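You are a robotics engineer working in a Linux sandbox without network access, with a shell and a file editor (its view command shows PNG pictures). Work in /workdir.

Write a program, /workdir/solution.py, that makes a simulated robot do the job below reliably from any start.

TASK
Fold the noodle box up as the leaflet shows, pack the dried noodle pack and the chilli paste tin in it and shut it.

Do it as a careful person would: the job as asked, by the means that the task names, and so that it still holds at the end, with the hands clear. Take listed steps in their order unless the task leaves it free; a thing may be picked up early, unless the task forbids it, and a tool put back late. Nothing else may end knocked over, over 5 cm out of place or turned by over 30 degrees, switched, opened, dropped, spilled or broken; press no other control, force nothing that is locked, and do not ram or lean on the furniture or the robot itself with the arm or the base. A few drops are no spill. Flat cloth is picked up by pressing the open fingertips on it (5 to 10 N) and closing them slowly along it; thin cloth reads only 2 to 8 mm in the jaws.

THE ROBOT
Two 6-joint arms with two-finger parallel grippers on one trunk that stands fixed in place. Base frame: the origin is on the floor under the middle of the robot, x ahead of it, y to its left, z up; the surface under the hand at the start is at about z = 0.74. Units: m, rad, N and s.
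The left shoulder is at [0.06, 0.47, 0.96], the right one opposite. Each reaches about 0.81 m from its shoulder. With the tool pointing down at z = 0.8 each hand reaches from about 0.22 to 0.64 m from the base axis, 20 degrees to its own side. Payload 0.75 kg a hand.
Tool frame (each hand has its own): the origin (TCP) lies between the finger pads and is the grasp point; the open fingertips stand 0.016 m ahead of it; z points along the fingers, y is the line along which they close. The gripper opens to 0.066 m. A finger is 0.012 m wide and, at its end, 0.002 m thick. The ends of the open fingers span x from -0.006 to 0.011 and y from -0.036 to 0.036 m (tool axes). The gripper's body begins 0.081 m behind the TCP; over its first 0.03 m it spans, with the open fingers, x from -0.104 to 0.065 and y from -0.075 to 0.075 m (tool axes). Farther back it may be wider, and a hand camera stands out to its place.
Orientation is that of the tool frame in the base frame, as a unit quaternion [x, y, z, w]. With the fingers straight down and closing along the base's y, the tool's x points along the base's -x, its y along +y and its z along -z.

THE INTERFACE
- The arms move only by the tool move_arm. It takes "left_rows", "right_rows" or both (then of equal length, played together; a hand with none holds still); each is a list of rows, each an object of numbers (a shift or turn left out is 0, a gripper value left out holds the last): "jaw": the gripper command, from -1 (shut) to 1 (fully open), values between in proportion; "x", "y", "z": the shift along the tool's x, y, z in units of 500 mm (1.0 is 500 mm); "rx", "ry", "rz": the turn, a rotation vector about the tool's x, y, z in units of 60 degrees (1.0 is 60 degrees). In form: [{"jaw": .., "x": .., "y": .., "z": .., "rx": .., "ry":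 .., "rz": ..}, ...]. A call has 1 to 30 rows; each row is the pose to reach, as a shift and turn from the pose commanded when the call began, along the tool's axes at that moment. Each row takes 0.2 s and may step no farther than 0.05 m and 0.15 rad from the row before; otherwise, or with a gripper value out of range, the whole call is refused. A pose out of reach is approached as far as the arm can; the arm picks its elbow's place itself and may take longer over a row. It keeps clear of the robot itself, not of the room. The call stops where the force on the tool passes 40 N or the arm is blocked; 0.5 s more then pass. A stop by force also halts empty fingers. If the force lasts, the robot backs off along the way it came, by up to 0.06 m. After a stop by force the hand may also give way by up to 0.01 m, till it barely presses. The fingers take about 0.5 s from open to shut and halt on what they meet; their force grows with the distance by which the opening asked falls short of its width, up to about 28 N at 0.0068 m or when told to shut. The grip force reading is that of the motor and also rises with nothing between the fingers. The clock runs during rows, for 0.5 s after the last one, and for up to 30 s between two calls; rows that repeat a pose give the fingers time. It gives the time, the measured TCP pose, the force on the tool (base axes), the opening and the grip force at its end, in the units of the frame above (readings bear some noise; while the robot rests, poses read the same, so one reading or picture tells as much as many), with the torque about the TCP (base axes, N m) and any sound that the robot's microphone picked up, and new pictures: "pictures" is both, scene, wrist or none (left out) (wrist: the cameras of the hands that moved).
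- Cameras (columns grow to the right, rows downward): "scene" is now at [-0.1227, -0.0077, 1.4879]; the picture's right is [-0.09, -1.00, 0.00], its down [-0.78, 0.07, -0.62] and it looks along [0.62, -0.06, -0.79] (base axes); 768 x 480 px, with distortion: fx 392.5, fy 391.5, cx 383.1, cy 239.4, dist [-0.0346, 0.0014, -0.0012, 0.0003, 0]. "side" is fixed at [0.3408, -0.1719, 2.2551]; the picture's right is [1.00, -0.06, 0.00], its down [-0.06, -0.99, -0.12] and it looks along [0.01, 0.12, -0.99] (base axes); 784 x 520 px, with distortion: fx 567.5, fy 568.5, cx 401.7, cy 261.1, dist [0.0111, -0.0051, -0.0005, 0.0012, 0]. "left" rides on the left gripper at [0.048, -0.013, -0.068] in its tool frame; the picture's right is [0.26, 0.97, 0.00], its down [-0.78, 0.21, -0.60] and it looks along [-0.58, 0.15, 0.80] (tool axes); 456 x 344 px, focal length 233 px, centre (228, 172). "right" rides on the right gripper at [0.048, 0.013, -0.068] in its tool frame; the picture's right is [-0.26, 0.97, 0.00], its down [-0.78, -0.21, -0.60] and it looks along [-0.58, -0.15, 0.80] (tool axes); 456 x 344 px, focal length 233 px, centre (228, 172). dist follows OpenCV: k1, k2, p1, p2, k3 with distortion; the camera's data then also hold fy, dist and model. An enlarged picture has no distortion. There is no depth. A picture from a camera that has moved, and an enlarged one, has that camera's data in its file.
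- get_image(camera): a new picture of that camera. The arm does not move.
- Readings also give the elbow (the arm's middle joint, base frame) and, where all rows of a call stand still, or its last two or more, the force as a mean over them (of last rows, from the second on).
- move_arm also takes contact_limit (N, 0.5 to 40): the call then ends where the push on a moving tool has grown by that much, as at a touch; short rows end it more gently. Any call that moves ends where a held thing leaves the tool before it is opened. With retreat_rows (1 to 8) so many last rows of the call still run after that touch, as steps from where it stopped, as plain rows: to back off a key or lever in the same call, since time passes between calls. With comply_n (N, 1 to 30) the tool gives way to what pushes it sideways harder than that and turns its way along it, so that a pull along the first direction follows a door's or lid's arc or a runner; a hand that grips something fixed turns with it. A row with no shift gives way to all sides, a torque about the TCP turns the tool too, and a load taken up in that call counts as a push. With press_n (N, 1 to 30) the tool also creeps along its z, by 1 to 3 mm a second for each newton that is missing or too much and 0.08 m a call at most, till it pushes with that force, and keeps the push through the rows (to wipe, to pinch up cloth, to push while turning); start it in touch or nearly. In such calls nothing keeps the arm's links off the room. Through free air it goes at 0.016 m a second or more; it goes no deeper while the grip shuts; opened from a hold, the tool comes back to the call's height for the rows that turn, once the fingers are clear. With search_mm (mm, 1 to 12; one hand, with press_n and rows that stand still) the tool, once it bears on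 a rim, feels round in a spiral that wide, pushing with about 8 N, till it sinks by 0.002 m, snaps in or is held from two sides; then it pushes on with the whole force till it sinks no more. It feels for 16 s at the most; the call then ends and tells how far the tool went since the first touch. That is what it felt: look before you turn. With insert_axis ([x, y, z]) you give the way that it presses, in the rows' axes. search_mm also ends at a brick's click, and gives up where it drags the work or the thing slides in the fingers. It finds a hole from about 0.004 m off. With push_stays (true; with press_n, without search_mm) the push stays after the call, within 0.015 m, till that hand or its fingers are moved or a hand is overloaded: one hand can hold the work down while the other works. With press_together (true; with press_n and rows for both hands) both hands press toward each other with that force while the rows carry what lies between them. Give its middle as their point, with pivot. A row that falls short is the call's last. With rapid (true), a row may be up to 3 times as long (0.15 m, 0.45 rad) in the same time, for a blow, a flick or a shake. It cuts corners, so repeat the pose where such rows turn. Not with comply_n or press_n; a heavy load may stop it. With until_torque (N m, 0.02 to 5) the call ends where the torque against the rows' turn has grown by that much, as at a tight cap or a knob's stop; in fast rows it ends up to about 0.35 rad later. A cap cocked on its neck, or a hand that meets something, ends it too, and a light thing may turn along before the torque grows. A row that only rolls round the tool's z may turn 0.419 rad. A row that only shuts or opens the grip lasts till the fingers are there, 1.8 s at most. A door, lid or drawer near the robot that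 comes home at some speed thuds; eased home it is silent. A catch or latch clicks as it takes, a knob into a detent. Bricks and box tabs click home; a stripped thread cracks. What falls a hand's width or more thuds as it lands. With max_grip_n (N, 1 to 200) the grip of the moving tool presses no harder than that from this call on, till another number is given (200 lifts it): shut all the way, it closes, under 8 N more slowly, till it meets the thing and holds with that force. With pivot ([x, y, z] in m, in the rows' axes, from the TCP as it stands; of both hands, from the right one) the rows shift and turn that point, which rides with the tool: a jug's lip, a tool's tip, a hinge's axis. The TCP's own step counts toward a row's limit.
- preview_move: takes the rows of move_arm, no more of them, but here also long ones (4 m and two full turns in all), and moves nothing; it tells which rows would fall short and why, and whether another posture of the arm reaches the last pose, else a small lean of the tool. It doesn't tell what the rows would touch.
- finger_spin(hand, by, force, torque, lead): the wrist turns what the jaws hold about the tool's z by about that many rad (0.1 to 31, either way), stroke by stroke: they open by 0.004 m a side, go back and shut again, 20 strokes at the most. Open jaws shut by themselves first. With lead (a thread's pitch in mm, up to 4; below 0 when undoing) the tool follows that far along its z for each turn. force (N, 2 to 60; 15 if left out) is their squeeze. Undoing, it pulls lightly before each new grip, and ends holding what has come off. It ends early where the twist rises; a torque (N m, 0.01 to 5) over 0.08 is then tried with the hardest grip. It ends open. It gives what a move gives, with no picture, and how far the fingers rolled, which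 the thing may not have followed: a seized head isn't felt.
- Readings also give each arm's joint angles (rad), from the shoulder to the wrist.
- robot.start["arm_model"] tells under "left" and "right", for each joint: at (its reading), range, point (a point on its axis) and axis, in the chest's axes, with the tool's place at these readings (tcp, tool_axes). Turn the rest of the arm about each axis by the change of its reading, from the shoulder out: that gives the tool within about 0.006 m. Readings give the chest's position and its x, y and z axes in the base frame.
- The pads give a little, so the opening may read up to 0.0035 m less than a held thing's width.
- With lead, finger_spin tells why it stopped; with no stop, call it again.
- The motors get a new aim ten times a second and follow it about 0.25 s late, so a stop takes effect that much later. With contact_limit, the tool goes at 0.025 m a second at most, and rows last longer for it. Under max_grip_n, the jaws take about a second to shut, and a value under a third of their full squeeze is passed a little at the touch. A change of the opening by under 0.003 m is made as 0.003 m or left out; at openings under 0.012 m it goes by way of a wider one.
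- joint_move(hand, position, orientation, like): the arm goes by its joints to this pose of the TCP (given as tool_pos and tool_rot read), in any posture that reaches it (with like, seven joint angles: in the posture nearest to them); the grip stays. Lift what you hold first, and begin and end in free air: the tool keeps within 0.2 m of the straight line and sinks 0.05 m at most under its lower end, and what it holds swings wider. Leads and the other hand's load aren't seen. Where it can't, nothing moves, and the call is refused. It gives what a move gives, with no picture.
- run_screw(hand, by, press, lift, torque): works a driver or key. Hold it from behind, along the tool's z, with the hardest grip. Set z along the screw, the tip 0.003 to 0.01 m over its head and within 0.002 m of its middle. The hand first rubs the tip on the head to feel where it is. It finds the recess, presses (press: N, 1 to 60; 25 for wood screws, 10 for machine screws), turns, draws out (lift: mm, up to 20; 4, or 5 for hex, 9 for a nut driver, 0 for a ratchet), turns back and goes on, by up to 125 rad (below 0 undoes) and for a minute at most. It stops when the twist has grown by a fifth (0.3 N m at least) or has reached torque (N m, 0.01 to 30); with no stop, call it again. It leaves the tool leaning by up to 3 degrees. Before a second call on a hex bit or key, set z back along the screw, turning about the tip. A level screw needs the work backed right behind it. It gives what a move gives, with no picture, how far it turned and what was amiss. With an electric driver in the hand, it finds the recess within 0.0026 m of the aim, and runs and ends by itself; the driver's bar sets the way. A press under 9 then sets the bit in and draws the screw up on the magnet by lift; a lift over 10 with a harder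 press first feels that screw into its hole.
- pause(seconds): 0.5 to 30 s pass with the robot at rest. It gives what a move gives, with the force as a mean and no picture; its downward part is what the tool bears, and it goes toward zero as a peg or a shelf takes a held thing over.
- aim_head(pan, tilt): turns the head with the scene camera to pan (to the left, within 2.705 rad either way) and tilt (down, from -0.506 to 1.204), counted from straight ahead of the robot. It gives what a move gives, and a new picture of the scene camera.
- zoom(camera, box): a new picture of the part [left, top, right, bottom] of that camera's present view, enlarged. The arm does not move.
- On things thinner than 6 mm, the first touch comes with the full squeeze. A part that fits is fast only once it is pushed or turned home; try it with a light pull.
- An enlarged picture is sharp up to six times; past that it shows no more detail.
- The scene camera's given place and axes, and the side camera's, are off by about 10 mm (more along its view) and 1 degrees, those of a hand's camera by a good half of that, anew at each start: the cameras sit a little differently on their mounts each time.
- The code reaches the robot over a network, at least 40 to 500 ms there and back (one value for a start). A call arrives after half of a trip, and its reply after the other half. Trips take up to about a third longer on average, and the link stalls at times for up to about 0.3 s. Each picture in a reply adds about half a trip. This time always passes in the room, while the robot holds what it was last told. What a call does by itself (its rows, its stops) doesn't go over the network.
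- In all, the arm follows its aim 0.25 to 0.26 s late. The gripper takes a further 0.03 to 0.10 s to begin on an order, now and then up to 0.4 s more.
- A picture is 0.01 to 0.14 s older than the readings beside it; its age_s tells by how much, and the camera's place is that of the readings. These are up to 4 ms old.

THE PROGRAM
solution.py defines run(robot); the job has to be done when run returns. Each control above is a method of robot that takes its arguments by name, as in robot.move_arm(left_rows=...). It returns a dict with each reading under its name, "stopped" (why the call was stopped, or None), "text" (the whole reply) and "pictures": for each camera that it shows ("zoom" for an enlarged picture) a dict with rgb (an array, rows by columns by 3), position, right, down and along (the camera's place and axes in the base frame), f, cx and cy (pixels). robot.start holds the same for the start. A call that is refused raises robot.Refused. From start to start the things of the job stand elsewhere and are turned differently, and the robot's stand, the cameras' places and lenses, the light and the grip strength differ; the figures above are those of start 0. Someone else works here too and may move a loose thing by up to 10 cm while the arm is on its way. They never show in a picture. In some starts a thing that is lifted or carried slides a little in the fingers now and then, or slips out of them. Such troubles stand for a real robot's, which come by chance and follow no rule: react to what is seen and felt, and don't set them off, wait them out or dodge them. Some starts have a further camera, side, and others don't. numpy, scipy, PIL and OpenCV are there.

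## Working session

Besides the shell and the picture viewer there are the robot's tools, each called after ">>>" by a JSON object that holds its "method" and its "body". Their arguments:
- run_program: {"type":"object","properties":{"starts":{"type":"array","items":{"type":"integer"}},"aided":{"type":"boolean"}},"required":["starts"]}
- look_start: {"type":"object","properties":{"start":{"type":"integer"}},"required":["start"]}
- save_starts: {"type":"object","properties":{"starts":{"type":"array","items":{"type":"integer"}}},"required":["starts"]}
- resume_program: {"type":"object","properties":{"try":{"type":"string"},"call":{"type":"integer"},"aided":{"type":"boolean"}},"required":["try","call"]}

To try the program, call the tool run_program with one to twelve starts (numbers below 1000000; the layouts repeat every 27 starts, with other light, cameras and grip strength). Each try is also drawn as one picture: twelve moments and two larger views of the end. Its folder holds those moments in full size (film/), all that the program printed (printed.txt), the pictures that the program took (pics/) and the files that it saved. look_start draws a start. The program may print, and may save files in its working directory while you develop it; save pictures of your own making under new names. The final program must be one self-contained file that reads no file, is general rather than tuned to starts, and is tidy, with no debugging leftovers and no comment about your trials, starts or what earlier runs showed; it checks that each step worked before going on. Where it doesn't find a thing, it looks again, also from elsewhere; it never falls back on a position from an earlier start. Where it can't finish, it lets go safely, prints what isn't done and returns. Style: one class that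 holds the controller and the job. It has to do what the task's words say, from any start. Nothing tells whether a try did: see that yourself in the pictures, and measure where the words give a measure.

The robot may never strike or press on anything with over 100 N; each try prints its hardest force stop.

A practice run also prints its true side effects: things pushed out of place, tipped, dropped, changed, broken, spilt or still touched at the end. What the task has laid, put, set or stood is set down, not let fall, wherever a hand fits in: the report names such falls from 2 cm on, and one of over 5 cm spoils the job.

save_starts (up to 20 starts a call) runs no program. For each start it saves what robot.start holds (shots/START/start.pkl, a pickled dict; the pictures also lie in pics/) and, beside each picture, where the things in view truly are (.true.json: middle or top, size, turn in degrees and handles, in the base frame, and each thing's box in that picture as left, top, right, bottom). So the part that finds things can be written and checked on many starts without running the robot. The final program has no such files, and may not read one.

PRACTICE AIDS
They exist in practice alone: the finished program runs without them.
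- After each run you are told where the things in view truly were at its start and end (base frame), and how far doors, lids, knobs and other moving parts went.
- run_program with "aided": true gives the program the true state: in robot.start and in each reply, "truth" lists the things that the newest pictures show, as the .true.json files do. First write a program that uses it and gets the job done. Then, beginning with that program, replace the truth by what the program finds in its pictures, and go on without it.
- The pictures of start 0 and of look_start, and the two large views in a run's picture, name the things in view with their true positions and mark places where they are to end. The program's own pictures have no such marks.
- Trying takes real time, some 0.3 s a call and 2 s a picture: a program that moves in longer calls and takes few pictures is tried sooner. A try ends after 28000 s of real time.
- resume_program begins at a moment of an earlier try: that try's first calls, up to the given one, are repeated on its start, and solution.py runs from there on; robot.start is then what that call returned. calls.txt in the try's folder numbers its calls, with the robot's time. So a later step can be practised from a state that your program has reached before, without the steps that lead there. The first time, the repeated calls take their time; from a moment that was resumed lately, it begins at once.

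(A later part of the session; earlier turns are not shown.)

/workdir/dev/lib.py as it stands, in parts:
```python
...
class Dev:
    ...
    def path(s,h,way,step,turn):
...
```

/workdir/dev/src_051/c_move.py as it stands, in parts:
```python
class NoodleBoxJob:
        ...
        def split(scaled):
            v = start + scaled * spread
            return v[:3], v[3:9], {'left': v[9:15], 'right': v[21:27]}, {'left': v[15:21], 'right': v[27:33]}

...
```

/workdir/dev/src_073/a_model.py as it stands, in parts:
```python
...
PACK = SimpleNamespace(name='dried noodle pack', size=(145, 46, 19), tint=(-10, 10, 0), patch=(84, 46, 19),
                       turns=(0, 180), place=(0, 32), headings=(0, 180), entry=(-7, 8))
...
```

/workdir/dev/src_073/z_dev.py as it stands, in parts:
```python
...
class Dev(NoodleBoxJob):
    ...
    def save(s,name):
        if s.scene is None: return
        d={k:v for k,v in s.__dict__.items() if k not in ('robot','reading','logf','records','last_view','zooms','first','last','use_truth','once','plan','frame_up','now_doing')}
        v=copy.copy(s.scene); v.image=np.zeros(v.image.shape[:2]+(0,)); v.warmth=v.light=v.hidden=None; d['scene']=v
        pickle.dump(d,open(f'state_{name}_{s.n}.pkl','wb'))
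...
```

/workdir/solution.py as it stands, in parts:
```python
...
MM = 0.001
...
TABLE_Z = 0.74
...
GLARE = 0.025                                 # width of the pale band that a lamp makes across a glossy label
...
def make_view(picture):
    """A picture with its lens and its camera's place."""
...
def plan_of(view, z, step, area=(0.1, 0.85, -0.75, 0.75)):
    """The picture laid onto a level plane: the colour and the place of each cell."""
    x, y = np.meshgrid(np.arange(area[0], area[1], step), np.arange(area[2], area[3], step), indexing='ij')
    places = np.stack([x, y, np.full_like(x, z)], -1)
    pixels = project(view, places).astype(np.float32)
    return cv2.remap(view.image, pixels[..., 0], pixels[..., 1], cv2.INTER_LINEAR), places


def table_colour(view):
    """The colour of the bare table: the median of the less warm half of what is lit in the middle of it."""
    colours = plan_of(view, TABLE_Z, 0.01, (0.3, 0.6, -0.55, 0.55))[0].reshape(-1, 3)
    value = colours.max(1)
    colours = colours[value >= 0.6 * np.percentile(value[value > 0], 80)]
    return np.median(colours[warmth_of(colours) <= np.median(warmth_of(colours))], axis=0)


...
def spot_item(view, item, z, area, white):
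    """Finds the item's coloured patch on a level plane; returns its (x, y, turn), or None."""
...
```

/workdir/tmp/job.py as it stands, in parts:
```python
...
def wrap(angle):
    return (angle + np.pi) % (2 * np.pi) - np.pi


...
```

```bash
cd /workdir && cat src/c_move.py; cat tools/mk.sh; cat runs/074_start192/pics/357_left.json; ls tools
```

```text
class NoodleBoxJob:
    """The controller and the job. A step that goes wrong raises RuntimeError and is tried again."""

    def __init__(self, robot):
        self.robot = robot
        self.reading = robot.start
        self.arm_error = {h: np.zeros(len(ARM_SPREAD)) for h in HANDS}
        self.head_error = np.zeros(6)
        self.scene = self.gaze = self.found_at = None
        self.white = {}
        self.aim, self.sent, self.slack, self.push = {}, {}, {}, {}
        self.jaw = {h: 1.0 for h in HANDS}
        for hand in HANDS:
            self.take_over(hand)
        self.box = np.zeros(3)
        self.folds = {name: 0.0 for name in PANELS if name != 'floor'}
        self.mirror = 1
        self.front_hand, self.back_hand = HANDS
        self.clicks = 0

    # ------------------------------------------------------------ moving
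    def read_pose(self, hand):
        axes = Rotation.from_quat(self.reading[hand + '_tool_rot']).as_matrix()
        return np.array(self.reading[hand + '_tool_pos']) + axes @ TIP, axes

    def joints(self, hand):
        return inverse(hand, *self.read_pose(hand))[0]

    def pose(self, hand):
        """Where the fingertips truly are."""
        return true_pose(hand, self.joints(hand), self.arm_error[hand])

    def opening(self, hand):
        return self.reading[hand + '_grip_width'] / MM

    def slacken(self, hand):
        """Aims at where the hand is, so that its joints rest in their friction and press on nothing."""
        self.aim[hand], self.slack[hand], self.push[hand] = self.pose(hand), np.zeros(6), np.zeros(3)

    def take_over(self, hand):
        """Starts from where the hand is; at rest the robot holds it there against its weight."""
        self.slacken(hand)
        self.sent[hand] = self.command_for(hand, *self.aim[hand], np.zeros(3))

    def call(self, control, **arguments):
        try:
            reply = getattr(self.robot, control)(**arguments)
        except self.robot.Refused as refusal:
            for hand in HANDS:
                self.take_over(hand)
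            raise RuntimeError(f'the robot refused {control}: {refusal}') from refusal
        if 'left_tool_pos' in reply:
            self.reading = reply
        self.clicks += sum(line.count('click') for line in re.findall(r'heard:.*', reply['text']))
        return reply

    def command_for(self, hand, tip, axes, push, ease=1.0):
        """The pose to command so that the soft, rubbing arm comes to this pose and pushes with this force.

        With ease below 1 a joint takes up only that share of its dead band in one row."""
        q = inverse(hand, tip, axes)[0]
        jacobian = forward(hand, q)[2]
        moved = 10 * (q - inverse(hand, *self.aim[hand])[0]) + 2 * jacobian.T @ (push - self.push[hand]) / STIFFNESS
        moved = np.clip(moved, -2 * ease * FRICTION, 2 * ease * FRICTION)
        self.slack[hand] = np.clip(self.slack[hand] + moved, -FRICTION, FRICTION)
        self.aim[hand], self.push[hand] = (tip, axes), push
        lead = self.slack[hand] + SAG * jacobian[2] + jacobian.T @ push / STIFFNESS
        return forward(hand, joints_for(hand, tip, axes, self.arm_error[hand]) + lead)[:2]

    def steps_along(self, hand, way, step=0.03, turn=0.11):
        """Splits waypoints (dicts of at, axes, gap, push, rows, ease) into steps of one row each."""
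        (tip, axes), push, steps = self.aim[hand], self.push[hand], []
        for point in way:
            to_tip, to_axes = np.array(point.get('at', tip), float), point.get('axes', axes)
            to_push = np.array(point.get('push', push), float)
            roll = inverse(hand, to_tip, to_axes)[0][5] - inverse(hand, tip, axes)[0][5]
            roll *= -SIDE[hand] * (abs(roll) > 1.5)          # a long roll goes the way that the wrist allows
            swing = to_vector(axes.T @ to_axes @ rot_z(-roll))
            count = int(np.ceil(max(np.linalg.norm(to_tip - tip) / step, np.linalg.norm(swing + roll * UP) / turn,
                                    point.get('rows', 1)) - 1e-6))
            for s in np.arange(1, count + 1) / count:
                steps.append((point.get('gap'), tip + (to_tip - tip) * s, axes @ from_vector(swing * s) @ rot_z(roll * s),
                              push + (to_push - push) * s, point.get('ease', 1.0)))
            tip, axes, push = to_tip, to_axes, to_push
        return steps

    def move(self, ways, carrying=False, **options):
        """Plays waypoints for one or both hands.

        Card that shifts between the fingers may end a call as a lost load would; the move then goes on."""
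        steps = {h: self.steps_along(h, way) for h, way in ways.items()}
        goals = []
        for i in range(max(len(own) for own in steps.values())):
            goals.append({})
            for hand, own in steps.items():
                gap, *pose = own[min(i, len(own) - 1)]
                self.jaw[hand] = self.jaw[hand] if gap is None else min(2 * gap / OPEN - 1, 1.0)
                goals[-1][hand] = (*self.command_for(hand, *pose), self.jaw[hand])
        for _ in range(5):
            why, goals = self.play(goals, options)
            if not why:
                return
            if carrying or 'left the tool' not in why:
                break
            idle = {h: (*self.sent[h], self.jaw[h]) for h in HANDS if h not in goals[0]}
            goals = [{**idle, **goal} for goal in [goals[0]] + goals]
            for hand in HANDS:
                q = self.joints(hand)
                self.sent[hand] = forward(hand, q + SAG * forward(hand, q)[2][2])[:2]
        pushes = {h: self.push[h] for h in HANDS if h not in ways}
        for hand in HANDS:
            self.take_over(hand)
        self.push.update(pushes)              # a hand that held the work down takes its push up again
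        raise RuntimeError('a move was stopped: ' + str(self.reading['stopped']))

    def play(self, goals, options):
        """Sends commanded poses as rows that keep to the step limits; returns why it stopped, and the poses left."""
        poses, last = [], self.sent
        for goal in goals:
            swing = {h: to_vector(last[h][1].T @ goal[h][1]) for h in goal}
            parts = int(np.ceil(max(max(np.linalg.norm(goal[h][0] - last[h][0]) / 0.046,
                                        np.linalg.norm(swing[h]) / 0.145, 1) for h in goal)))
            poses += [{h: (last[h][0] + (goal[h][0] - last[h][0]) * s, last[h][1] @ from_vector(swing[h] * s), goal[h][2])
                       for h in goal} for s in np.arange(1, parts + 1) / parts]
            last = goal
        for first in range(0, len(poses), 30):
            rows = {h + '_rows': self.rows_for(h, [pose[h] for pose in poses[first:first + 30]]) for h in poses[0]}
            reply = self.call('move_arm', **rows, **options)
            if reply['stopped']:
                row = re.search(r'stopped in row (\d+)', reply['text'])
                return reply['text'], poses[min(first + (int(row[1]) - 1 if row else 29), len(poses) - 1):]
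        return None, []

    def rows_for(self, hand, poses):
        start, start_axes = self.sent[hand]
        rows = []
        for tip, axes, jaw in poses:
            shift = start_axes.T @ ((tip - axes @ TIP) - (start - start_axes @ TIP)) / 0.5
            turn = to_vector(start_axes.T @ axes) / (60 * DEG)
            rows.append(dict(zip(('x', 'y', 'z', 'rx', 'ry', 'rz', 'jaw'), map(float, (*shift, *turn, jaw)))))
        self.sent[hand] = poses[-1][:2]
        return rows

    def jump(self, hand, tip, axes):
        """Goes to a pose in free air by the joints, which also fixes the arm's posture and commanded pose."""
        tip, axes = self.sent[hand] = self.command_for(hand, tip, axes, np.zeros(3))
        like = np.insert(inverse(hand, tip, axes)[0], 2, 0.0)
        self.call('joint_move', hand=hand, position=(tip - axes @ TIP).tolist(),
                  orientation=Rotation.from_matrix(axes).as_quat().tolist(), like=like.tolist())

    @staticmethod
    def rest_pose(hand):
        return np.array([0.33, 0.42 * SIDE[hand], 1.0]), attitude(0, 0, -10 * SIDE[hand])

    def rise(self, hand, height):
        """A waypoint straight above the hand's aim, at least height mm over the table."""
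        tip = self.aim[hand][0]
        return dict(at=[tip[0], tip[1], max(tip[2], TABLE_Z + height * MM)], push=[0, 0, 0])

    def rest(self, *hands):
        """Takes hands that are clear of the card out of the head camera's way."""
        ways = {h: [dict(zip(('at', 'axes'), self.rest_pose(h)), push=[0, 0, 0])] for h in hands
                if np.linalg.norm(self.aim[h][0] - self.rest_pose(h)[0]) > 0.02}
        if ways:
            self.move(ways)

    def let_up(self, *hands):
        """Eases fingertips off what they press on and lifts them."""
        self.move({h: [dict(at=self.pose(h)[0], push=[0, 0, -1], rows=3),
                       dict(at=self.pose(h)[0] + 0.01 * UP, push=[0, 0, 0], rows=2),
                       dict(at=self.pose(h)[0] + 0.1 * UP)] for h in hands})

    def withdraw(self):
        """Lets go of whatever the hands hold and takes them away; the one that holds the work down leaves last."""
        first, last = sorted(HANDS, key=lambda h: np.linalg.norm(self.push[h]))
        self.move({last: [dict(rows=3)]})
        for hand in (first, last):
            tip, axes = self.pose(hand)
            if np.linalg.norm(tip - self.rest_pose(hand)[0]) > 0.03:
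                back = tip - 0.04 * axes[:, 2]
                self.move({hand: [dict(at=tip, axes=axes, push=[0, 0, 0], gap=self.opening(hand) + 10, rows=4),
                                  dict(at=back, rows=4)]}, max_grip_n=200)
                self.move({hand: [dict(gap=OPEN, rows=2), self.rise(hand, 130)]})
                self.jump(hand, *self.rest_pose(hand))

    @staticmethod
    def within_reach(hand, tip, axes, reach=0.572):
        """An attitude leant outward as far as need be for the arm to reach this point without straightening."""
        across = unit(np.cross(tip - shoulder(hand), UP))
        for lean in np.arange(0, 40) * DEG:
            if inverse(hand, tip, rot(across, lean) @ axes)[1] < reach:
                break
        return rot(across, lean) @ axes

    @staticmethod
    def strain(hand, tip, axes):
        """How awkward a pose is for the arm: infinite where it is out of range or meets the robot's stand."""
        q, stretch = inverse(hand, tip, axes)
        body = tip + HAND_BODY @ axes.T
        if (stretch > 0.578 or not 0.2 < q[4] < 2.1 or abs(q[5]) > 2.9
                or np.any((body[:, 0] < STAND[0]) & (body[:, 2] < STAND[1]))
                or np.linalg.norm((body - shoulder(hand))[:, :2], axis=1).min() < 0.1):
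            return np.inf
        return 0.1 * q[5] ** 2 + 0.3 * q[3] ** 2 + 2 * max(0.6 - q[4], 0) + 50 * max(stretch - 0.565, 0)

    # ------------------------------------------------------------ the box's frame
    def frame(self, box=None):
        """The box's axes; its x is mirrored where need be, so that it points toward the robot."""
        return rot_z((self.box if box is None else box)[2]) * [self.mirror, 1, 1]

    def at(self, x, y, z=0.0, box=None):
        """A point given in mm in the box's frame (z from the table), in the base frame."""
        box = self.box if box is None else box
        return on_table(box) + self.frame(box) @ np.array([x, y, z]) * MM

    def local(self, point):
        return (point - self.at(0, 0)) @ self.frame() / MM

    def tool(self, spin, toward_x=0.0, toward_y=0.0):
        """A tool attitude in the box's frame: pointing down, leant toward x and y, its -x facing spin (degrees)."""
        roll, pitch = rot_y(-toward_x * DEG), rot_x(toward_y * DEG)
        lean = pitch @ roll if abs(np.sin(spin * DEG)) < 0.7 else roll @ pitch
        return self.frame() @ lean @ attitude(0, 0, spin) * [1, self.mirror, 1]

    def finger_offset(self, axes, gap, toward):
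        """From the middle of the fingertips to the lowest pad corner of the finger that lies toward (x, y)."""
        side = np.sign(axes[:, 1] @ self.frame() @ [*toward, 0])
        return axes @ [np.clip(-axes[2, 0] * 10, -1, 1) * 5.5, side * gap / 2, 0] * MM

    def finger(self, point, axes, gap=OPEN, toward=(0, 0), push=(0, 0, 0), **more):
        """A waypoint for one finger at a point of the box's frame, the jaws gap mm apart."""
        return dict(at=self.at(*point) - self.finger_offset(axes, gap, toward), axes=axes, gap=gap,
                    push=self.frame() @ push, **more)

    def finger_place(self, hand, gap=OPEN, toward=(0, 0)):
        tip, axes = self.pose(hand)
        return self.local(tip + self.finger_offset(axes, gap, toward))

    # ------------------------------------------------------------ the cameras
    def head_view(self, picture):
        view = make_view(picture)
        view.told = view.origin, view.axes
        view.origin, view.axes = self.camera_place(view)
        return view

    def look_round(self):
        self.scene = self.head_view(self.call('get_image', camera='scene')['pictures']['scene'])
        return self.scene

    def turn_head(self, pan, tilt):
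        self.scene = self.head_view(self.call('aim_head', pan=pan, tilt=tilt)['pictures']['scene'])
        return self.scene

    def look_at(self, points, margin):
        """An enlarged picture by the head's camera of these points and a margin (m) round them."""
        size = np.array(self.scene.image.shape[1::-1])
        pixels = project(self.scene, np.atleast_2d(points))
        spare = margin / np.linalg.norm(np.mean(np.atleast_2d(points), 0) - self.scene.origin) * self.scene.focal[0]
        half = np.clip(((np.ptp(pixels, axis=0) / 2 + spare) / size).max(), 1 / 12, 1 / 2) * size
        middle = np.clip((pixels.min(0) + pixels.max(0)) / 2, half, size - half)
        box = [int(v) for v in (*(middle - half), *(middle + half))]
        return self.head_view(self.call('zoom', camera='scene', box=box)['pictures']['zoom'])

    def hand_view(self, hand):
        view = make_view(self.call('get_image', camera=hand)['pictures'][hand])
        tip, axes = self.read_pose(hand)
        view.hand, view.joints = hand, self.joints(hand)
        view.told = axes.T @ (view.origin - tip), axes.T @ view.axes
        view.origin, view.axes = self.camera_place(view)
        return view

    def camera_place(self, view):
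        """Where the camera of a view truly was."""
        if not view.hand:
            return shifted(*view.told, self.head_error)
        tip, axes = true_pose(view.hand, view.joints, self.arm_error[view.hand])
        origin, own_axes = shifted(*view.told, self.arm_error[view.hand][6:12])
        return tip + axes @ origin, axes @ own_axes

    # ------------------------------------------------------------ calibrating on the flat blank
    def over_blank(self, origin, axes):
        """A pose in the frame of the flat blank."""
        return (origin - self.at(0, 0)) @ rot_z(self.box[2]), rot_z(-self.box[2]) @ axes

    def fit_calibration(self, views, rough):
        """Fits the blank's place and the errors of arms and cameras to the views; returns those that agree with it."""
        sights, start = [], self.box
        for view in views:
            place = self.over_blank(*self.camera_place(view))
            sight = sight_flat(view, turn_onto_flat(view, place, self.white[view.hand]), 16) if rough else sight_flat(view, place, 6)
            sights += [(view, *sight)] if sight else []

        def misses(scaled):
            self.box, self.head_error = start + scaled[:3] * [0.03, 0.03, 0.1], scaled[3:9] * HEAD_SPREAD
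            self.arm_error = dict(zip(HANDS, scaled[9:].reshape(2, -1) * ARM_SPREAD))
            out = [scaled]
            for view, (seen_origin, seen_axes), weight in sights:
                origin, axes = self.over_blank(*self.camera_place(view))
                miss = weight @ np.r_[origin - seen_origin, to_vector(axes @ seen_axes.T)]
                out.append(miss / (1 + miss @ miss / 30) ** 0.3)
            return np.concatenate(out)

        best = least_squares(misses, np.zeros(9 + 2 * len(ARM_SPREAD)), max_nfev=15).x
        sizes = np.linalg.norm(misses(best)[len(best):].reshape(-1, 6), axis=1)
        return [view for (view, *_), size in zip(sights, sizes) if size < 5]

    def viewpoints(self, hand, count):
        """Poses over the blank that differ much in every joint, from which the hand's camera sees much of it."""
        view, random, found = self.hand_view(hand), np.random.default_rng(0), []
        outline = FLAT_POINTS[::4] @ rot_z(self.box[2]).T + self.at(0, 0)
        for _ in range(4000):
            tip = random.uniform([0.28, -0.05, 0.11], [0.5, 0.3, 0.2]) * [1, SIDE[hand], 1] + [0, self.box[1], TABLE_Z]
            axes = attitude(*random.uniform([0, 0, 0], [360, 45, 360]))
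            x, y = project(view, outline, (tip + axes @ view.told[0], axes @ view.told[1])).T / view.centre[:, None] - 1
            seen = np.mean((abs(x) < 0.95) & (abs(y) < 0.95) & ((y < -0.35) | (abs(x) < 0.3)))
            q, body = inverse(hand, tip, axes)[0], tip + HAND_BODY @ axes.T
            if seen > 0.35 and self.strain(hand, tip, axes) < 2 and q[4] > 0.35 and body[:, 0].max() < 0.57:
                found.append((q, tip, axes))
        if len(found) < count:
            raise RuntimeError('the blank lies out of reach')
        joints = np.array([q for q, _, _ in found])
        joints, chosen = joints / joints.std(0), [0]
        while len(chosen) < count:
            chosen.append(np.linalg.norm(joints[:, None] - joints[chosen], axis=2).min(1).argmax())
        return [found[i][1:] for i in sorted(chosen, key=lambda i: joints[i, 5])]

    def find_blank(self):
        """Looks for the flat blank, straight ahead first, then to either side."""
        for self.gaze in ((0, 0.95), (0.4, 0.9), (-0.4, 0.9), (0, 0.7)):
            self.turn_head(*self.gaze)
            if self.search_box(180) > 0.45:
                self.white[None] = table_colour(self.scene)
                return
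        raise RuntimeError('the flat blank is nowhere to be seen')

    def calibrate(self):
        """Finds the blank, and from its edges in all three cameras where the hands and cameras truly are."""
        for hand in HANDS:
            self.jump(hand, *self.rest_pose(hand))
        self.find_blank()
        outline = np.array([self.at(*corner) for corner in OUTLINE])
        views = [self.look_at(outline, 0.03)]
        for hand in HANDS:
            for pose in self.viewpoints(hand, 12):
                self.jump(hand, *pose)
                self.call('pause', seconds=0.5)
                views.append(self.hand_view(hand))
            self.white[hand] = np.median([table_colour(view) for view in views if view.hand == hand], axis=0)
            self.jump(hand, *self.rest_pose(hand))
        views.append(self.look_at(outline, 0.03))
        self.fit_calibration(views, rough=True)
        agreed = [view.hand for view in self.fit_calibration(views, rough=False)]
        if agreed.count(None) < 2 or min(agreed.count(h) for h in HANDS) < 9:
            raise RuntimeError('the views of the blank do not agree')
        for hand in HANDS:
            self.aim[hand] = self.pose(hand)
        self.look_round()
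        self.mirror = 1 if np.cos(self.box[2]) < 0 else -1
        self.front_hand, self.back_hand = HANDS[::self.mirror]
        self.found_at = self.box[0]
#!/bin/bash
# mk.sh final | mk.sh 'dict(options)' [state.pkl] [extra.py]
cd /workdir; cat src/a_model.py src/b_view.py src/c_move.py src/d_track.py src/e_job.py > tmp/job.py; cp tmp/job.py solution.py
if [ "$1" != final ]; then
  cat src/z_dev.py >> solution.py; echo "OPTIONS=$1" >> solution.py
  if [ -n "$2" ]; then echo "BLOB='$(base64 -w0 $2)'" >> solution.py; else echo "BLOB=None" >> solution.py; fi
  if [ -n "$3" ]; then cat $3 >> solution.py; fi
fi
python3 -m py_compile solution.py
{"position": [0.4042, 0.4574, 0.9053], "right": [-0.9361, 0.3375, 0.0993], "down": [0.3486, 0.8522, 0.3903], "along": [0.0471, 0.3999, -0.9154], "f": 233.3, "cx": 228.0, "cy": 172.0, "age_s": 0.049}an1.py
an2.py
anom.py
cal.py
calan.py
calan2.py
calan3.py
caltest.py
dry.py
ends.py
genposes.py
geo.py
gripview.py
htest.py
inject_head.py
itest.py
mk.sh
ov.py
plans.py
pnp.py
recs.py
rect.py
sheet.py
stest.py
t_search.py
ttest.py
```

```bash
cd /workdir && sed -n 120,254p src/a_model.py; cat tools/itest.py; cat > tmp/t192.py <<'E'
import sys,json,numpy as np
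sys.path.insert(0,'/workdir')
import solution as S
from PIL import Image
def load(p):
    d=json.load(open(p.replace('.png','.json'))); d['rgb']=np.array(Image.open(p).convert('RGB')); return S.make_view(d)
R='runs/074_start192/pics/'
import glob
cal=[load(p) for p in sorted(glob.glob(R+'0[0-4]*_left.png'))[1:]]
white=np.median([S.table_colour(v) for v in cal],axis=0); print(white)
for n in (357,360,370,373,383,386,396,399):
    v=load(R+f'{n}_left.png')
    p=(0.392,0.463)
    r=S.spot_item(v,S.PACK,S.TABLE_Z+(S.PACK.size[2]-1)*S.MM,(p[0]-.13,p[0]+.13,p[1]-.13,p[1]+.13),white)
    print(n,None if r is None else (np.round(r[:2]*1000,1),np.round(r[2]/S.DEG,1)))
E
python3 tmp/t192.py
```

```text
    out, stretch = np.hypot(d[0], d[1]), np.linalg.norm(d)
    heading = np.arctan2(d[1], d[0])
    cosine = (UPPER_ARM ** 2 + stretch ** 2 - FOREARM ** 2) / (2 * UPPER_ARM * stretch)
    rise = np.arctan2(d[2], out) + np.arccos(np.clip(cosine, -1, 1))
    lean = np.arctan2(0.3, 0.06) - rise
    pitch = -np.arctan2(d[2] - UPPER_ARM * np.sin(rise), out - UPPER_ARM * np.cos(rise))
    w = (rot_z(heading) @ rot_y(pitch)).T @ axes @ rot_y(-np.pi / 2)
    return np.array([m * heading, lean, pitch - lean + np.pi / 2, m * np.arctan2(w[1, 0], -w[2, 0]),
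                     np.arccos(np.clip(w[0, 0], -1, 1)), m * np.arctan2(w[0, 1], w[0, 2])]), stretch


def true_pose(hand, q, error):
    """Where the fingertips of an arm with these errors are when its joints read q."""
    tip, axes, _ = forward(hand, q + error[:6])
    seat, lean = shifted(shoulder(hand), np.eye(3), error[12:])
    return seat + lean @ (tip - shoulder(hand)), lean @ axes


def joints_for(hand, tip, axes, error):
    """What the joints of an arm with these errors read when its fingertips are at this pose."""
    seat, lean = shifted(shoulder(hand), np.eye(3), error[12:])
    return inverse(hand, shoulder(hand) + (tip - seat) @ lean, lean.T @ axes)[0] - error[:6]


# ---------------------------------------------------------------- the blank (mm; x across, y toward the lid)
def mirrored(half):
    return half + [(-x, y) for x, y in half[::-1]]


def flipped(outline):
    return [(-x, y) for x, y in outline[::-1]]


SIDE_WALL = [(91, -58.8), (153, -58.8), (153, 58.8), (91, 58.8)]
FRONT_EAR = [(93.5, -114), (141.5, -114), (151.5, -94.5), (151.5, -58.8), (93.5, -58.8)]
BACK_EAR = [(97.5, 58.8), (151, 58.8), (147, 94.5), (120.5, 94.5)]
# name: parent, a point of the crease, the crease's axis, outline (anticlockwise)
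PANELS = {
    'floor': (None, None, None, mirrored([(91, -61.2), (91, 61.2)])),
    'side+': ('floor', (91, 0), (0, -1, 0), SIDE_WALL),
    'side-': ('floor', (-91, 0), (0, 1, 0), flipped(SIDE_WALL)),
    'front ear+': ('side+', (0, -58.8), (-1, 0, 0), FRONT_EAR),
    'front ear-': ('side-', (0, -58.8), (-1, 0, 0), flipped(FRONT_EAR)),
    'back ear+': ('side+', (0, 58.8), (1, 0, 0), BACK_EAR),
    'back ear-': ('side-', (0, 58.8), (1, 0, 0), flipped(BACK_EAR)),
    'front': ('floor', (0, -61.2), (-1, 0, 0), mirrored([(91, -123.3), (91, -61.2)])),
    'top': ('front', (0, -123.3), (-1, 0, 0), mirrored([(89, -131.2), (89, -123.3)])),
    'inner': ('top', (0, -131.2), (-1, 0, 0), mirrored([(85.5, -191.7), (89, -131.2)])),
    'back': ('floor', (0, 61.2), (1, 0, 0), mirrored([(91, 61.2), (91, 125.4)])),
    'lid': ('back', (0, 125.4), (1, 0, 0), mirrored([(91, 125.4), (91, 242.5)])),
    'tongue': ('lid', (0, 242.5), (1, 0, 0), mirrored([(22, 242.5), (22, 256.5), (14, 268.3)])),
}
OUTLINE = mirrored([(33, -191.7), (34, -194), (66, -194), (67, -191.7), (85.5, -191.7), (89, -131.2), (89, -123.3),
                    (91, -123.3), (91, -114), (141.5, -114), (151.5, -94.5), (151.5, -58.8), (153, -58.8), (153, 58.8),
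                    (151, 58.8), (147, 94.5), (120.5, 94.5), (97.5, 58.8), (91, 58.8), (91, 242.5), (22, 242.5),
                    (22, 256.5), (14, 268.3)])
SLOTS = [[(x0, y0), (x0, y1), (x1, y1), (x1, y0)]
         for x0, x1, y0, y1 in ((32, 69, -55.7, -51.7), (-69, -32, -55.7, -51.7), (-25, 25, -130, -124.7))]
LOCKED = {'side+': 89, 'side-': 89, 'front ear+': 91, 'front ear-': 91, 'front': 89, 'top': 87, 'inner': 94}
SPRUNG_BACK = {'front': 51, 'top': 57, 'inner': 60}                   # the rolled wall when its tabs don't hold
UPRIGHT_BACK = {'back': 90, 'back ear+': 91, 'back ear-': 91}
CARD = 2 * MM
RIM = 65.0                                    # height of the folded walls
SIDES_ASIDE, PACKING_ASIDE = 80, 25           # how far toward the front hand the box lies for these steps


def panel(kind, side):
    return kind + ('+' if side > 0 else '-')


def edge_samples(outlines, spacing=5):
    """Points (m) along the edges of outlines, and the normals that point away from the card."""
    points, normals = [], []
    for outline in outlines:
        corners = np.array(outline, float)
        for a, b in zip(corners, np.roll(corners, -1, axis=0)):
            length = np.linalg.norm(b - a)
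            if length > 10:
                along = (b - a) / length
                for s in np.linspace(3, length - 3, max(2, int(length / spacing))):
                    points.append([*(a + along * s) * MM, 0])
                    normals.append([along[1], -along[0], 0])
    return np.array(points), np.array(normals)


def inside(corners, points):
    """Which points lie in a convex polygon."""
    sides, offsets = np.roll(corners, -1, axis=0) - corners, points[:, None] - corners
    cross = sides[:, 0] * offsets[..., 1] - sides[:, 1] * offsets[..., 0]
    return (cross > 0).all(1) | (cross < 0).all(1)


FLAT_POINTS, FLAT_NORMALS = edge_samples([OUTLINE] + SLOTS)
EDGE_POINTS, EDGE_NORMALS = edge_samples([outline for *_, outline in PANELS.values()])
EDGE_PANEL = np.repeat(range(len(PANELS)), [len(edge_samples([outline])[0]) for *_, outline in PANELS.values()])
EDGE_IS_CUT = ~np.any([inside(np.array(outline, float), (EDGE_POINTS / MM + EDGE_NORMALS)[:, :2])
                       for *_, outline in PANELS.values()], axis=0)


def panel_frames(folds):
    """The turn and shift (mm, box frame) of each panel when its creases stand at these angles (degrees)."""
    frames = {'floor': (np.eye(3), np.zeros(3))}
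    for name, (parent, crease, axis, _) in PANELS.items():
        if parent:
            turn, hinge = rot(axis, folds[name] * DEG), np.array([*crease, 1.0])
            frames[name] = frames[parent][0] @ turn, frames[parent][0] @ (hinge - turn @ hinge) + frames[parent][1]
    return frames


def edge_points(poses, offset=0.0):
    """The points along the edges of panels at these poses, moved by an offset in each panel's own axes."""
    axes, origins = (np.array(part)[EDGE_PANEL] for part in zip(*poses.values()))
    return np.einsum('nij,nj->ni', axes, EDGE_POINTS + offset + CARD / 2 * UP) + origins


def corners_of(name, axes, origin):
    """The corners of a panel at this pose."""
    return np.array([[x * MM, y * MM, CARD / 2] for x, y in PANELS[name][3]]) @ axes.T + origin


# ---------------------------------------------------------------- the goods (mm)
# tint: weights of red, green and blue whose sum passes 1 on its coloured patch; patch: that part's sides and depth;
# turns: the headings that it may be gripped by; place and headings: how it lies in the box;
# entry: how far behind and above its place it comes down, clear of the walls, before it is slid up to one
PACK = SimpleNamespace(name='dried noodle pack', size=(145, 46, 19), tint=(-10, 10, 0), patch=(84, 46, 19),
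                       turns=(0, 180), place=(0, 32), headings=(0, 180), entry=(-7, 8))
TIN = SimpleNamespace(name='chilli paste tin', size=(54, 54, 17), tint=(4.2, -8.4, 4.2), patch=(54, 54, 5),
                      turns=range(0, 360, 15), place=(24, -28), headings=(90, 270), entry=(14, 32))
GRIP_HEIGHT = 6.0


def spine(item, place):
    """The middle of an item at this (x, y, turn), and the points half its width in from either end."""
    along = (item.size[0] - item.size[1]) / 2 * MM * rot_z(place[2])[:, 0]
    return [on_table(place) + s * along for s in (-1, 0, 1)]
import sys,re; sys.path.insert(0,'/workdir/tools')
from recs import *
def pic(f):
    d=json.load(open(f[:-4]+'.json')); d['rgb']=np.array(Image.open(f).convert('RGB')); return d
def cases(pat):
    for run in sorted(glob.glob(pat)):
        try: white=pickle.load(open(run+'/records.pkl','rb'))[0]['white']
        except OSError: continue
        L=[l for l in open(run+'/log.txt') if '] close' in l]
        F=sorted(glob.glob(run+'/pics/*_left.png')+glob.glob(run+'/pics/*_right.png'),key=lambda f:int(f.split('/')[-1].split('_')[0]))[-len(L):]
        W={h:np.median([table_colour(make_view(pic(f))) for f in sorted(glob.glob(run+f'/pics/*_{h}.png'))[2:14]],0) for h in HANDS}
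        for l,f in zip(L,F): yield f,(PACK if 'pack' in l else TIN),W[f[:-4].split('_')[-1]],l
if __name__=='__main__':
    S={PACK.name:[],TIN.name:[]}
    for f,item,white,l in cases(sys.argv[1]):
        v=make_view(pic(f)); z=TABLE_Z+(item.size[2]-1)*MM; d=v.axes@[0,-.3,1]; c=v.origin+d*(z-v.origin[2])/d[2]
        r=spot_item(v,item,z,(c[0]-.13,c[0]+.13,c[1]-.13,c[1]+.13),white)
        S[item.name].append((f,r[1] if r else np.zeros(2)))
    bad=[]
    for k,v in S.items():
        A=np.array([s for f,s in v]); m=np.median(A,0); print(k,len(v),m.round(1),np.percentile(A,[5,95],0).round(0).tolist())
        for f,s in v:
            if np.abs(s/m-1).max()>0.15: print('  ',f,s.round(0)); bad.append(f)
    pickle.dump(bad,open('tmp/bad.pkl','wb'))
[139.07661 156.66891 158.5575 ]
357 (array([392.1, 471.9]), np.float64(56.3))
360 None
370 (array([391.4, 471.8]), np.float64(55.9))
373 None
383 (array([392.1, 471.9]), np.float64(56.3))
386 None
396 (array([392. , 471.7]), np.float64(56.3))
399 None
```

```bash
cd /workdir && cat >> tmp/t192.py <<'E'
import cv2
from solution import *
outs=[]
for n in (357,360):
    view=load(R+f'{n}_left.png'); item=PACK; z=TABLE_Z+18*MM; area=(p[0]-.13,p[0]+.13,p[1]-.13,p[1]+.13)
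    step = max(MM, (area[1] - area[0]) / 300)
    colours, places = plan_of(view, z, step, area)
    colours = colours * white.mean() / white
    tint = colours @ item.tint / (colours.sum(-1) + 20) * (colours[..., :2].max(-1) > 0.9 * colours[..., 2])
    glare = cv2.getStructuringElement(cv2.MORPH_ELLIPSE, (2 * int(GLARE / 2 / step) + 1,) * 2)
    core=cv2.morphologyEx(np.uint8(tint > 1), cv2.MORPH_OPEN, np.ones((3, 3)))
    near = cv2.dilate(core, glare, iterations=2)
    mask = cv2.morphologyEx(near * (tint > 0.4), cv2.MORPH_CLOSE, glare)
    outs.append(np.hstack([np.clip(colours,0,255).astype(np.uint8)]+[np.repeat(np.clip(a,0,255).astype(np.uint8)[...,None],3,2) for a in (tint*100,core*255,(tint>0.4)*255,mask*255)]))
Image.fromarray(np.vstack(outs)).save('tmp/d192.png')
E
python3 tmp/t192.py >/dev/null
```

```text
(no output)
```

View /workdir/tmp/d192.png

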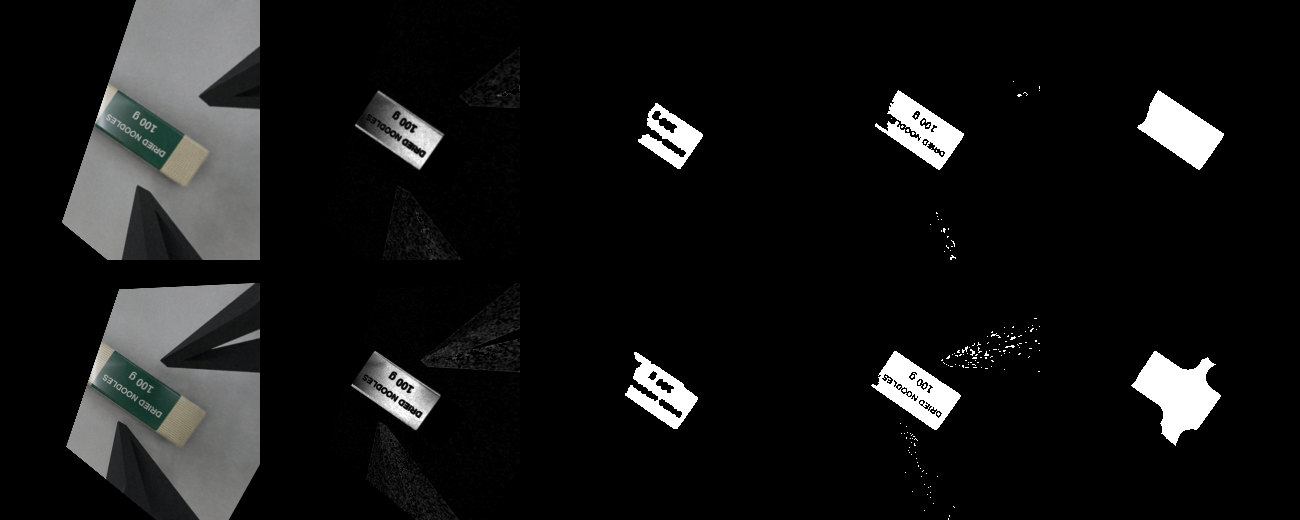

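```bash
cd /workdir && nproc && cat > tools/spotreg.py <<'E'
"""old vs new spot_item on stored pictures, plain and degraded"""
import sys,json,glob,pickle,importlib.util,numpy as np
from multiprocessing import Pool
from PIL import Image
import cv2
cv2.setNumThreads(1)
def mod(p,n):
    s=importlib.util.spec_from_file_location(n,p); m=importlib.util.module_from_spec(s); s.loader.exec_module(m); return m
OLD=mod('/workdir/dev/solution_074.py','old'); NEW=mod('/workdir/tmp/job.py','new')
def pic(f):
    d=json.load(open(f[:-4]+'.json')); d['rgb']=np.array(Image.open(f).convert('RGB')); return d
def num(f): return int(f.split('/')[-1].split('_')[0])
def degrade(d,mode,seed):
    if mode=='plain': return d
    r=np.random.default_rng(seed); a=d['rgb'].astype(float)
    if mode=='grain': a=a+cv2.GaussianBlur(r.normal(0,1,a.shape),(0,0),0.6)*7
    if mode=='dark': a=a*0.6+cv2.GaussianBlur(r.normal(0,1,a.shape),(0,0),0.6)*4
    if mode=='bright': a=a*1.3
    return dict(d,rgb=np.clip(a,0,255).astype(np.uint8))
def one(job):
    run,mode=job; out=[]
    P=sorted(glob.glob(run+'/pics/*.png'),key=num)
    W={}
    for h in ('left','right'):
        W[h]=np.median([OLD.table_colour(OLD.make_view(degrade(pic(f),mode,1))) for f in [f for f in P if f.endswith(h+'.png')][2:14:3]],0)
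    W['scene']=OLD.table_colour(OLD.make_view(degrade(pic([f for f in P if f.endswith('scene.png')][1]),mode,1)))
    for h in ('left','right','scene'):
        F=[f for f in P if f.endswith(h+'.png')][(14 if h!='scene' else 2):]
        for f in F:
            v=OLD.make_view(degrade(pic(f),mode,num(f)))
            for name in ('PACK','TIN'):
                res=[]
                for M in (OLD,NEW):
                    item=getattr(M,name)
                    if h=='scene':
                        z=M.TABLE_Z+(item.size[2]-item.patch[2]/2)*M.MM; area=(0.15,0.66,-0.7,0.7)
                    else:
                        z=M.TABLE_Z+(item.size[2]-1)*M.MM
                        if v.origin[2]>0.95: z+=0.095
                        d=v.axes@[0,-.3,1]; c=v.origin+d*(z-v.origin[2])/d[2]; area=(c[0]-.13,c[0]+.13,c[1]-.13,c[1]+.13)
                    res.append(M.spot_item(v,item,z,area,W[h]))
                out.append((f,h,name,mode,*res))
    return out
if __name__=='__main__':
    runs=[r for p in sys.argv[2:] for r in sorted(glob.glob('/workdir/runs/'+p))]
    with Pool() as p: R=sum(p.map(one,[(r,m) for m in sys.argv[1].split(',') for r in runs]),[])
    pickle.dump(R,open('/workdir/tmp/spotreg.pkl','wb'))
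    ref={(f,n):b for f,h,n,m,a,b in R if m=='plain'}
    def same(a,b):
        if a is None or b is None: return a is None and b is None
        return np.linalg.norm((a-b)[:2])<0.004 and abs(OLD.wrap(2*(a[2]-b[2])))/2<4*OLD.DEG
    for m in sys.argv[1].split(','):
        for cam in (('left','right'),('scene',)):
            for name in ('PACK','TIN'):
                Q=[r for r in R if r[3]==m and r[1] in cam and r[2]==name]
                print(m,cam,name,'pics',len(Q),'found old/new',sum(r[4] is not None for r in Q),sum(r[5] is not None for r in Q),
                      'differ from plain-new: old',sum(not same(r[4],ref[r[0],name]) for r in Q),'new',sum(not same(r[5],ref[r[0],name]) for r in Q))
    for f,h,n,m,a,b in R:
        if m=='plain' and not same(a,b): print(f[14:],n,None if a is None else a.round(3),None if b is None else b.round(3))
E
python3 - <<'E'
import re
p='/workdir/src/b_view.py'; s=open(p).read()
old="""    tint = colours @ item.tint / (colours.sum(-1) + 20) * (colours[..., :2].max(-1) > 0.9 * colours[..., 2])
    glare = cv2.getStructuringElement(cv2.MORPH_ELLIPSE, (2 * int(GLARE / 2 / step) + 1,) * 2)
    near = cv2.dilate(cv2.morphologyEx(np.uint8(tint > 1), cv2.MORPH_OPEN, np.ones((3, 3))), glare, iterations=2)
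    mask = cv2.morphologyEx(near * (tint > 0.4), cv2.MORPH_CLOSE, glare)
"""
new="""    tint, light = colours @ item.tint * (colours[..., :2].max(-1) > 0.9 * colours[..., 2]), colours.sum(-1) + 20
    vivid = cv2.morphologyEx(np.uint8(tint > light), cv2.MORPH_OPEN, np.ones((3, 3)))
    pale = tint > 0.4 * np.maximum(light, 0.6 * white.sum())           # grain on dark things is no pale colour
    glare = cv2.getStructuringElement(cv2.MORPH_ELLIPSE, (2 * int(GLARE / 2 / step) + 1,) * 2)
    mask = cv2.morphologyEx(vivid | cv2.dilate(vivid, glare, iterations=2) * pale, cv2.MORPH_CLOSE, glare)
"""
assert old in s
open(p,'w').write(s.replace(old,new))
E
cat src/a_model.py src/b_view.py src/c_move.py src/d_track.py src/e_job.py > tmp/job.py; time python3 tools/spotreg.py plain,grain,dark,bright '074_*' '065_*' '066_*' '062_*'
```

```text
2
plain ('left', 'right') PACK pics 487 found old/new 210 216 differ from plain-new: old 26 new 0
plain ('left', 'right') TIN pics 487 found old/new 194 197 differ from plain-new: old 6 new 0
plain ('scene',) PACK pics 525 found old/new 525 525 differ from plain-new: old 1 new 0
plain ('scene',) TIN pics 525 found old/new 525 525 differ from plain-new: old 0 new 0
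grain ('left', 'right') PACK pics 487 found old/new 162 215 differ from plain-new: old 121 new 19
grain ('left', 'right') TIN pics 487 found old/new 117 197 differ from plain-new: old 108 new 0
grain ('scene',) PACK pics 525 found old/new 525 525 differ from plain-new: old 4 new 2
grain ('scene',) TIN pics 525 found old/new 525 525 differ from plain-new: old 0 new 0
dark ('left', 'right') PACK pics 487 found old/new 169 214 differ from plain-new: old 110 new 19
dark ('left', 'right') TIN pics 487 found old/new 140 197 differ from plain-new: old 95 new 0
dark ('scene',) PACK pics 525 found old/new 525 525 differ from plain-new: old 4 new 2
dark ('scene',) TIN pics 525 found old/new 525 525 differ from plain-new: old 0 new 0
bright ('left', 'right') PACK pics 487 found old/new 210 214 differ from plain-new: old 29 new 10
bright ('left', 'right') TIN pics 487 found old/new 187 197 differ from plain-new: old 15 new 0
bright ('scene',) PACK pics 525 found old/new 525 525 differ from plain-new: old 1 new 1
bright ('scene',) TIN pics 525 found old/new 525 525 differ from plain-new: old 0 new 0
074_start187/pics/392_right.png PACK None [ 0.424 -0.026  1.043]
074_start187/pics/351_scene.png PACK [0.263 0.398 1.571] [0.262 0.399 1.661]
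074_start190/pics/111_right.png TIN [ 0.43  -0.449  0.   ] [ 0.427 -0.452  0.   ]
074_start192/pics/360_left.png PACK None [0.392 0.468 0.975]
074_start192/pics/373_left.png PACK None [0.392 0.469 0.969]
074_start192/pics/386_left.png PACK None [0.392 0.469 0.969]
074_start192/pics/399_left.png PACK None [0.392 0.469 0.969]
074_start196/pics/382_right.png PACK [ 0.413 -0.018  1.571] [ 0.419 -0.026  0.922]
065_start163/pics/371_right.png PACK [ 0.423 -0.014  0.822] [ 0.418 -0.006  0.   ]
065_start166/pics/390_right.png PACK [ 0.458 -0.036  1.138] None
065_start169/pics/126_left.png PACK None [0.452 0.444 0.052]
065_start169/pics/142_right.png TIN [ 0.448 -0.457  0.   ] [ 0.44  -0.456  0.   ]
065_start169/pics/395_right.png PACK [ 0.406 -0.03   0.965] None
065_start170/pics/110_right.png TIN None [ 0.439 -0.444  0.   ]
065_start170/pics/363_right.png PACK [ 0.421 -0.035  0.887] [ 0.417 -0.029  3.142]
065_start171/pics/112_left.png PACK None [0.443 0.439 0.077]
065_start172/pics/369_right.png PACK [ 0.414 -0.024  1.571] [ 0.419 -0.03   0.913]
065_start174/pics/391_right.png PACK [ 0.406 -0.009  0.812] [4.000e-01 3.000e-03 3.142e+00]
066_start178/pics/350_left.png PACK None [0.554 0.022 1.571]
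066_start178/pics/112_right.png TIN None [ 0.449 -0.439  0.   ]
066_start180/pics/112_left.png PACK None [0.439 0.442 0.121]
066_start180/pics/377_right.png PACK [0.424 0.006 0.   ] [0.426 0.012 2.956]
066_start182/pics/399_right.png PACK [ 0.406 -0.009  0.628] [0.402 0.004 3.142]
066_start185/pics/422_right.png PACK [ 0.41  -0.025  0.999] None
066_start186/pics/389_right.png PACK [ 0.419 -0.03   0.835] [ 0.412 -0.022  3.142]
062_start109/pics/111_right.png TIN None [ 0.439 -0.451  0.   ]
062_start109/pics/379_right.png PACK [ 0.419 -0.015  0.923] [ 0.412 -0.011  0.   ]
062_start112/pics/131_right.png TIN [ 0.436 -0.443  0.   ] [ 0.431 -0.446  0.   ]
062_start113/pics/113_left.png PACK None [0.445 0.435 3.106]
062_start115/pics/386_right.png PACK [ 0.426 -0.034  0.932] [ 0.42 -0.03  0.  ]
062_start116/pics/344_left.png PACK [0.561 0.29  2.189] [0.565 0.292 2.195]
062_start117/pics/385_right.png PACK [ 0.413 -0.032  0.9  ] [ 0.406 -0.024  0.   ]
062_start118/pics/367_right.png PACK [ 0.414 -0.013  1.571] None
real	7m12.338s
user	12m28.216s
sys	1m40.119s
```

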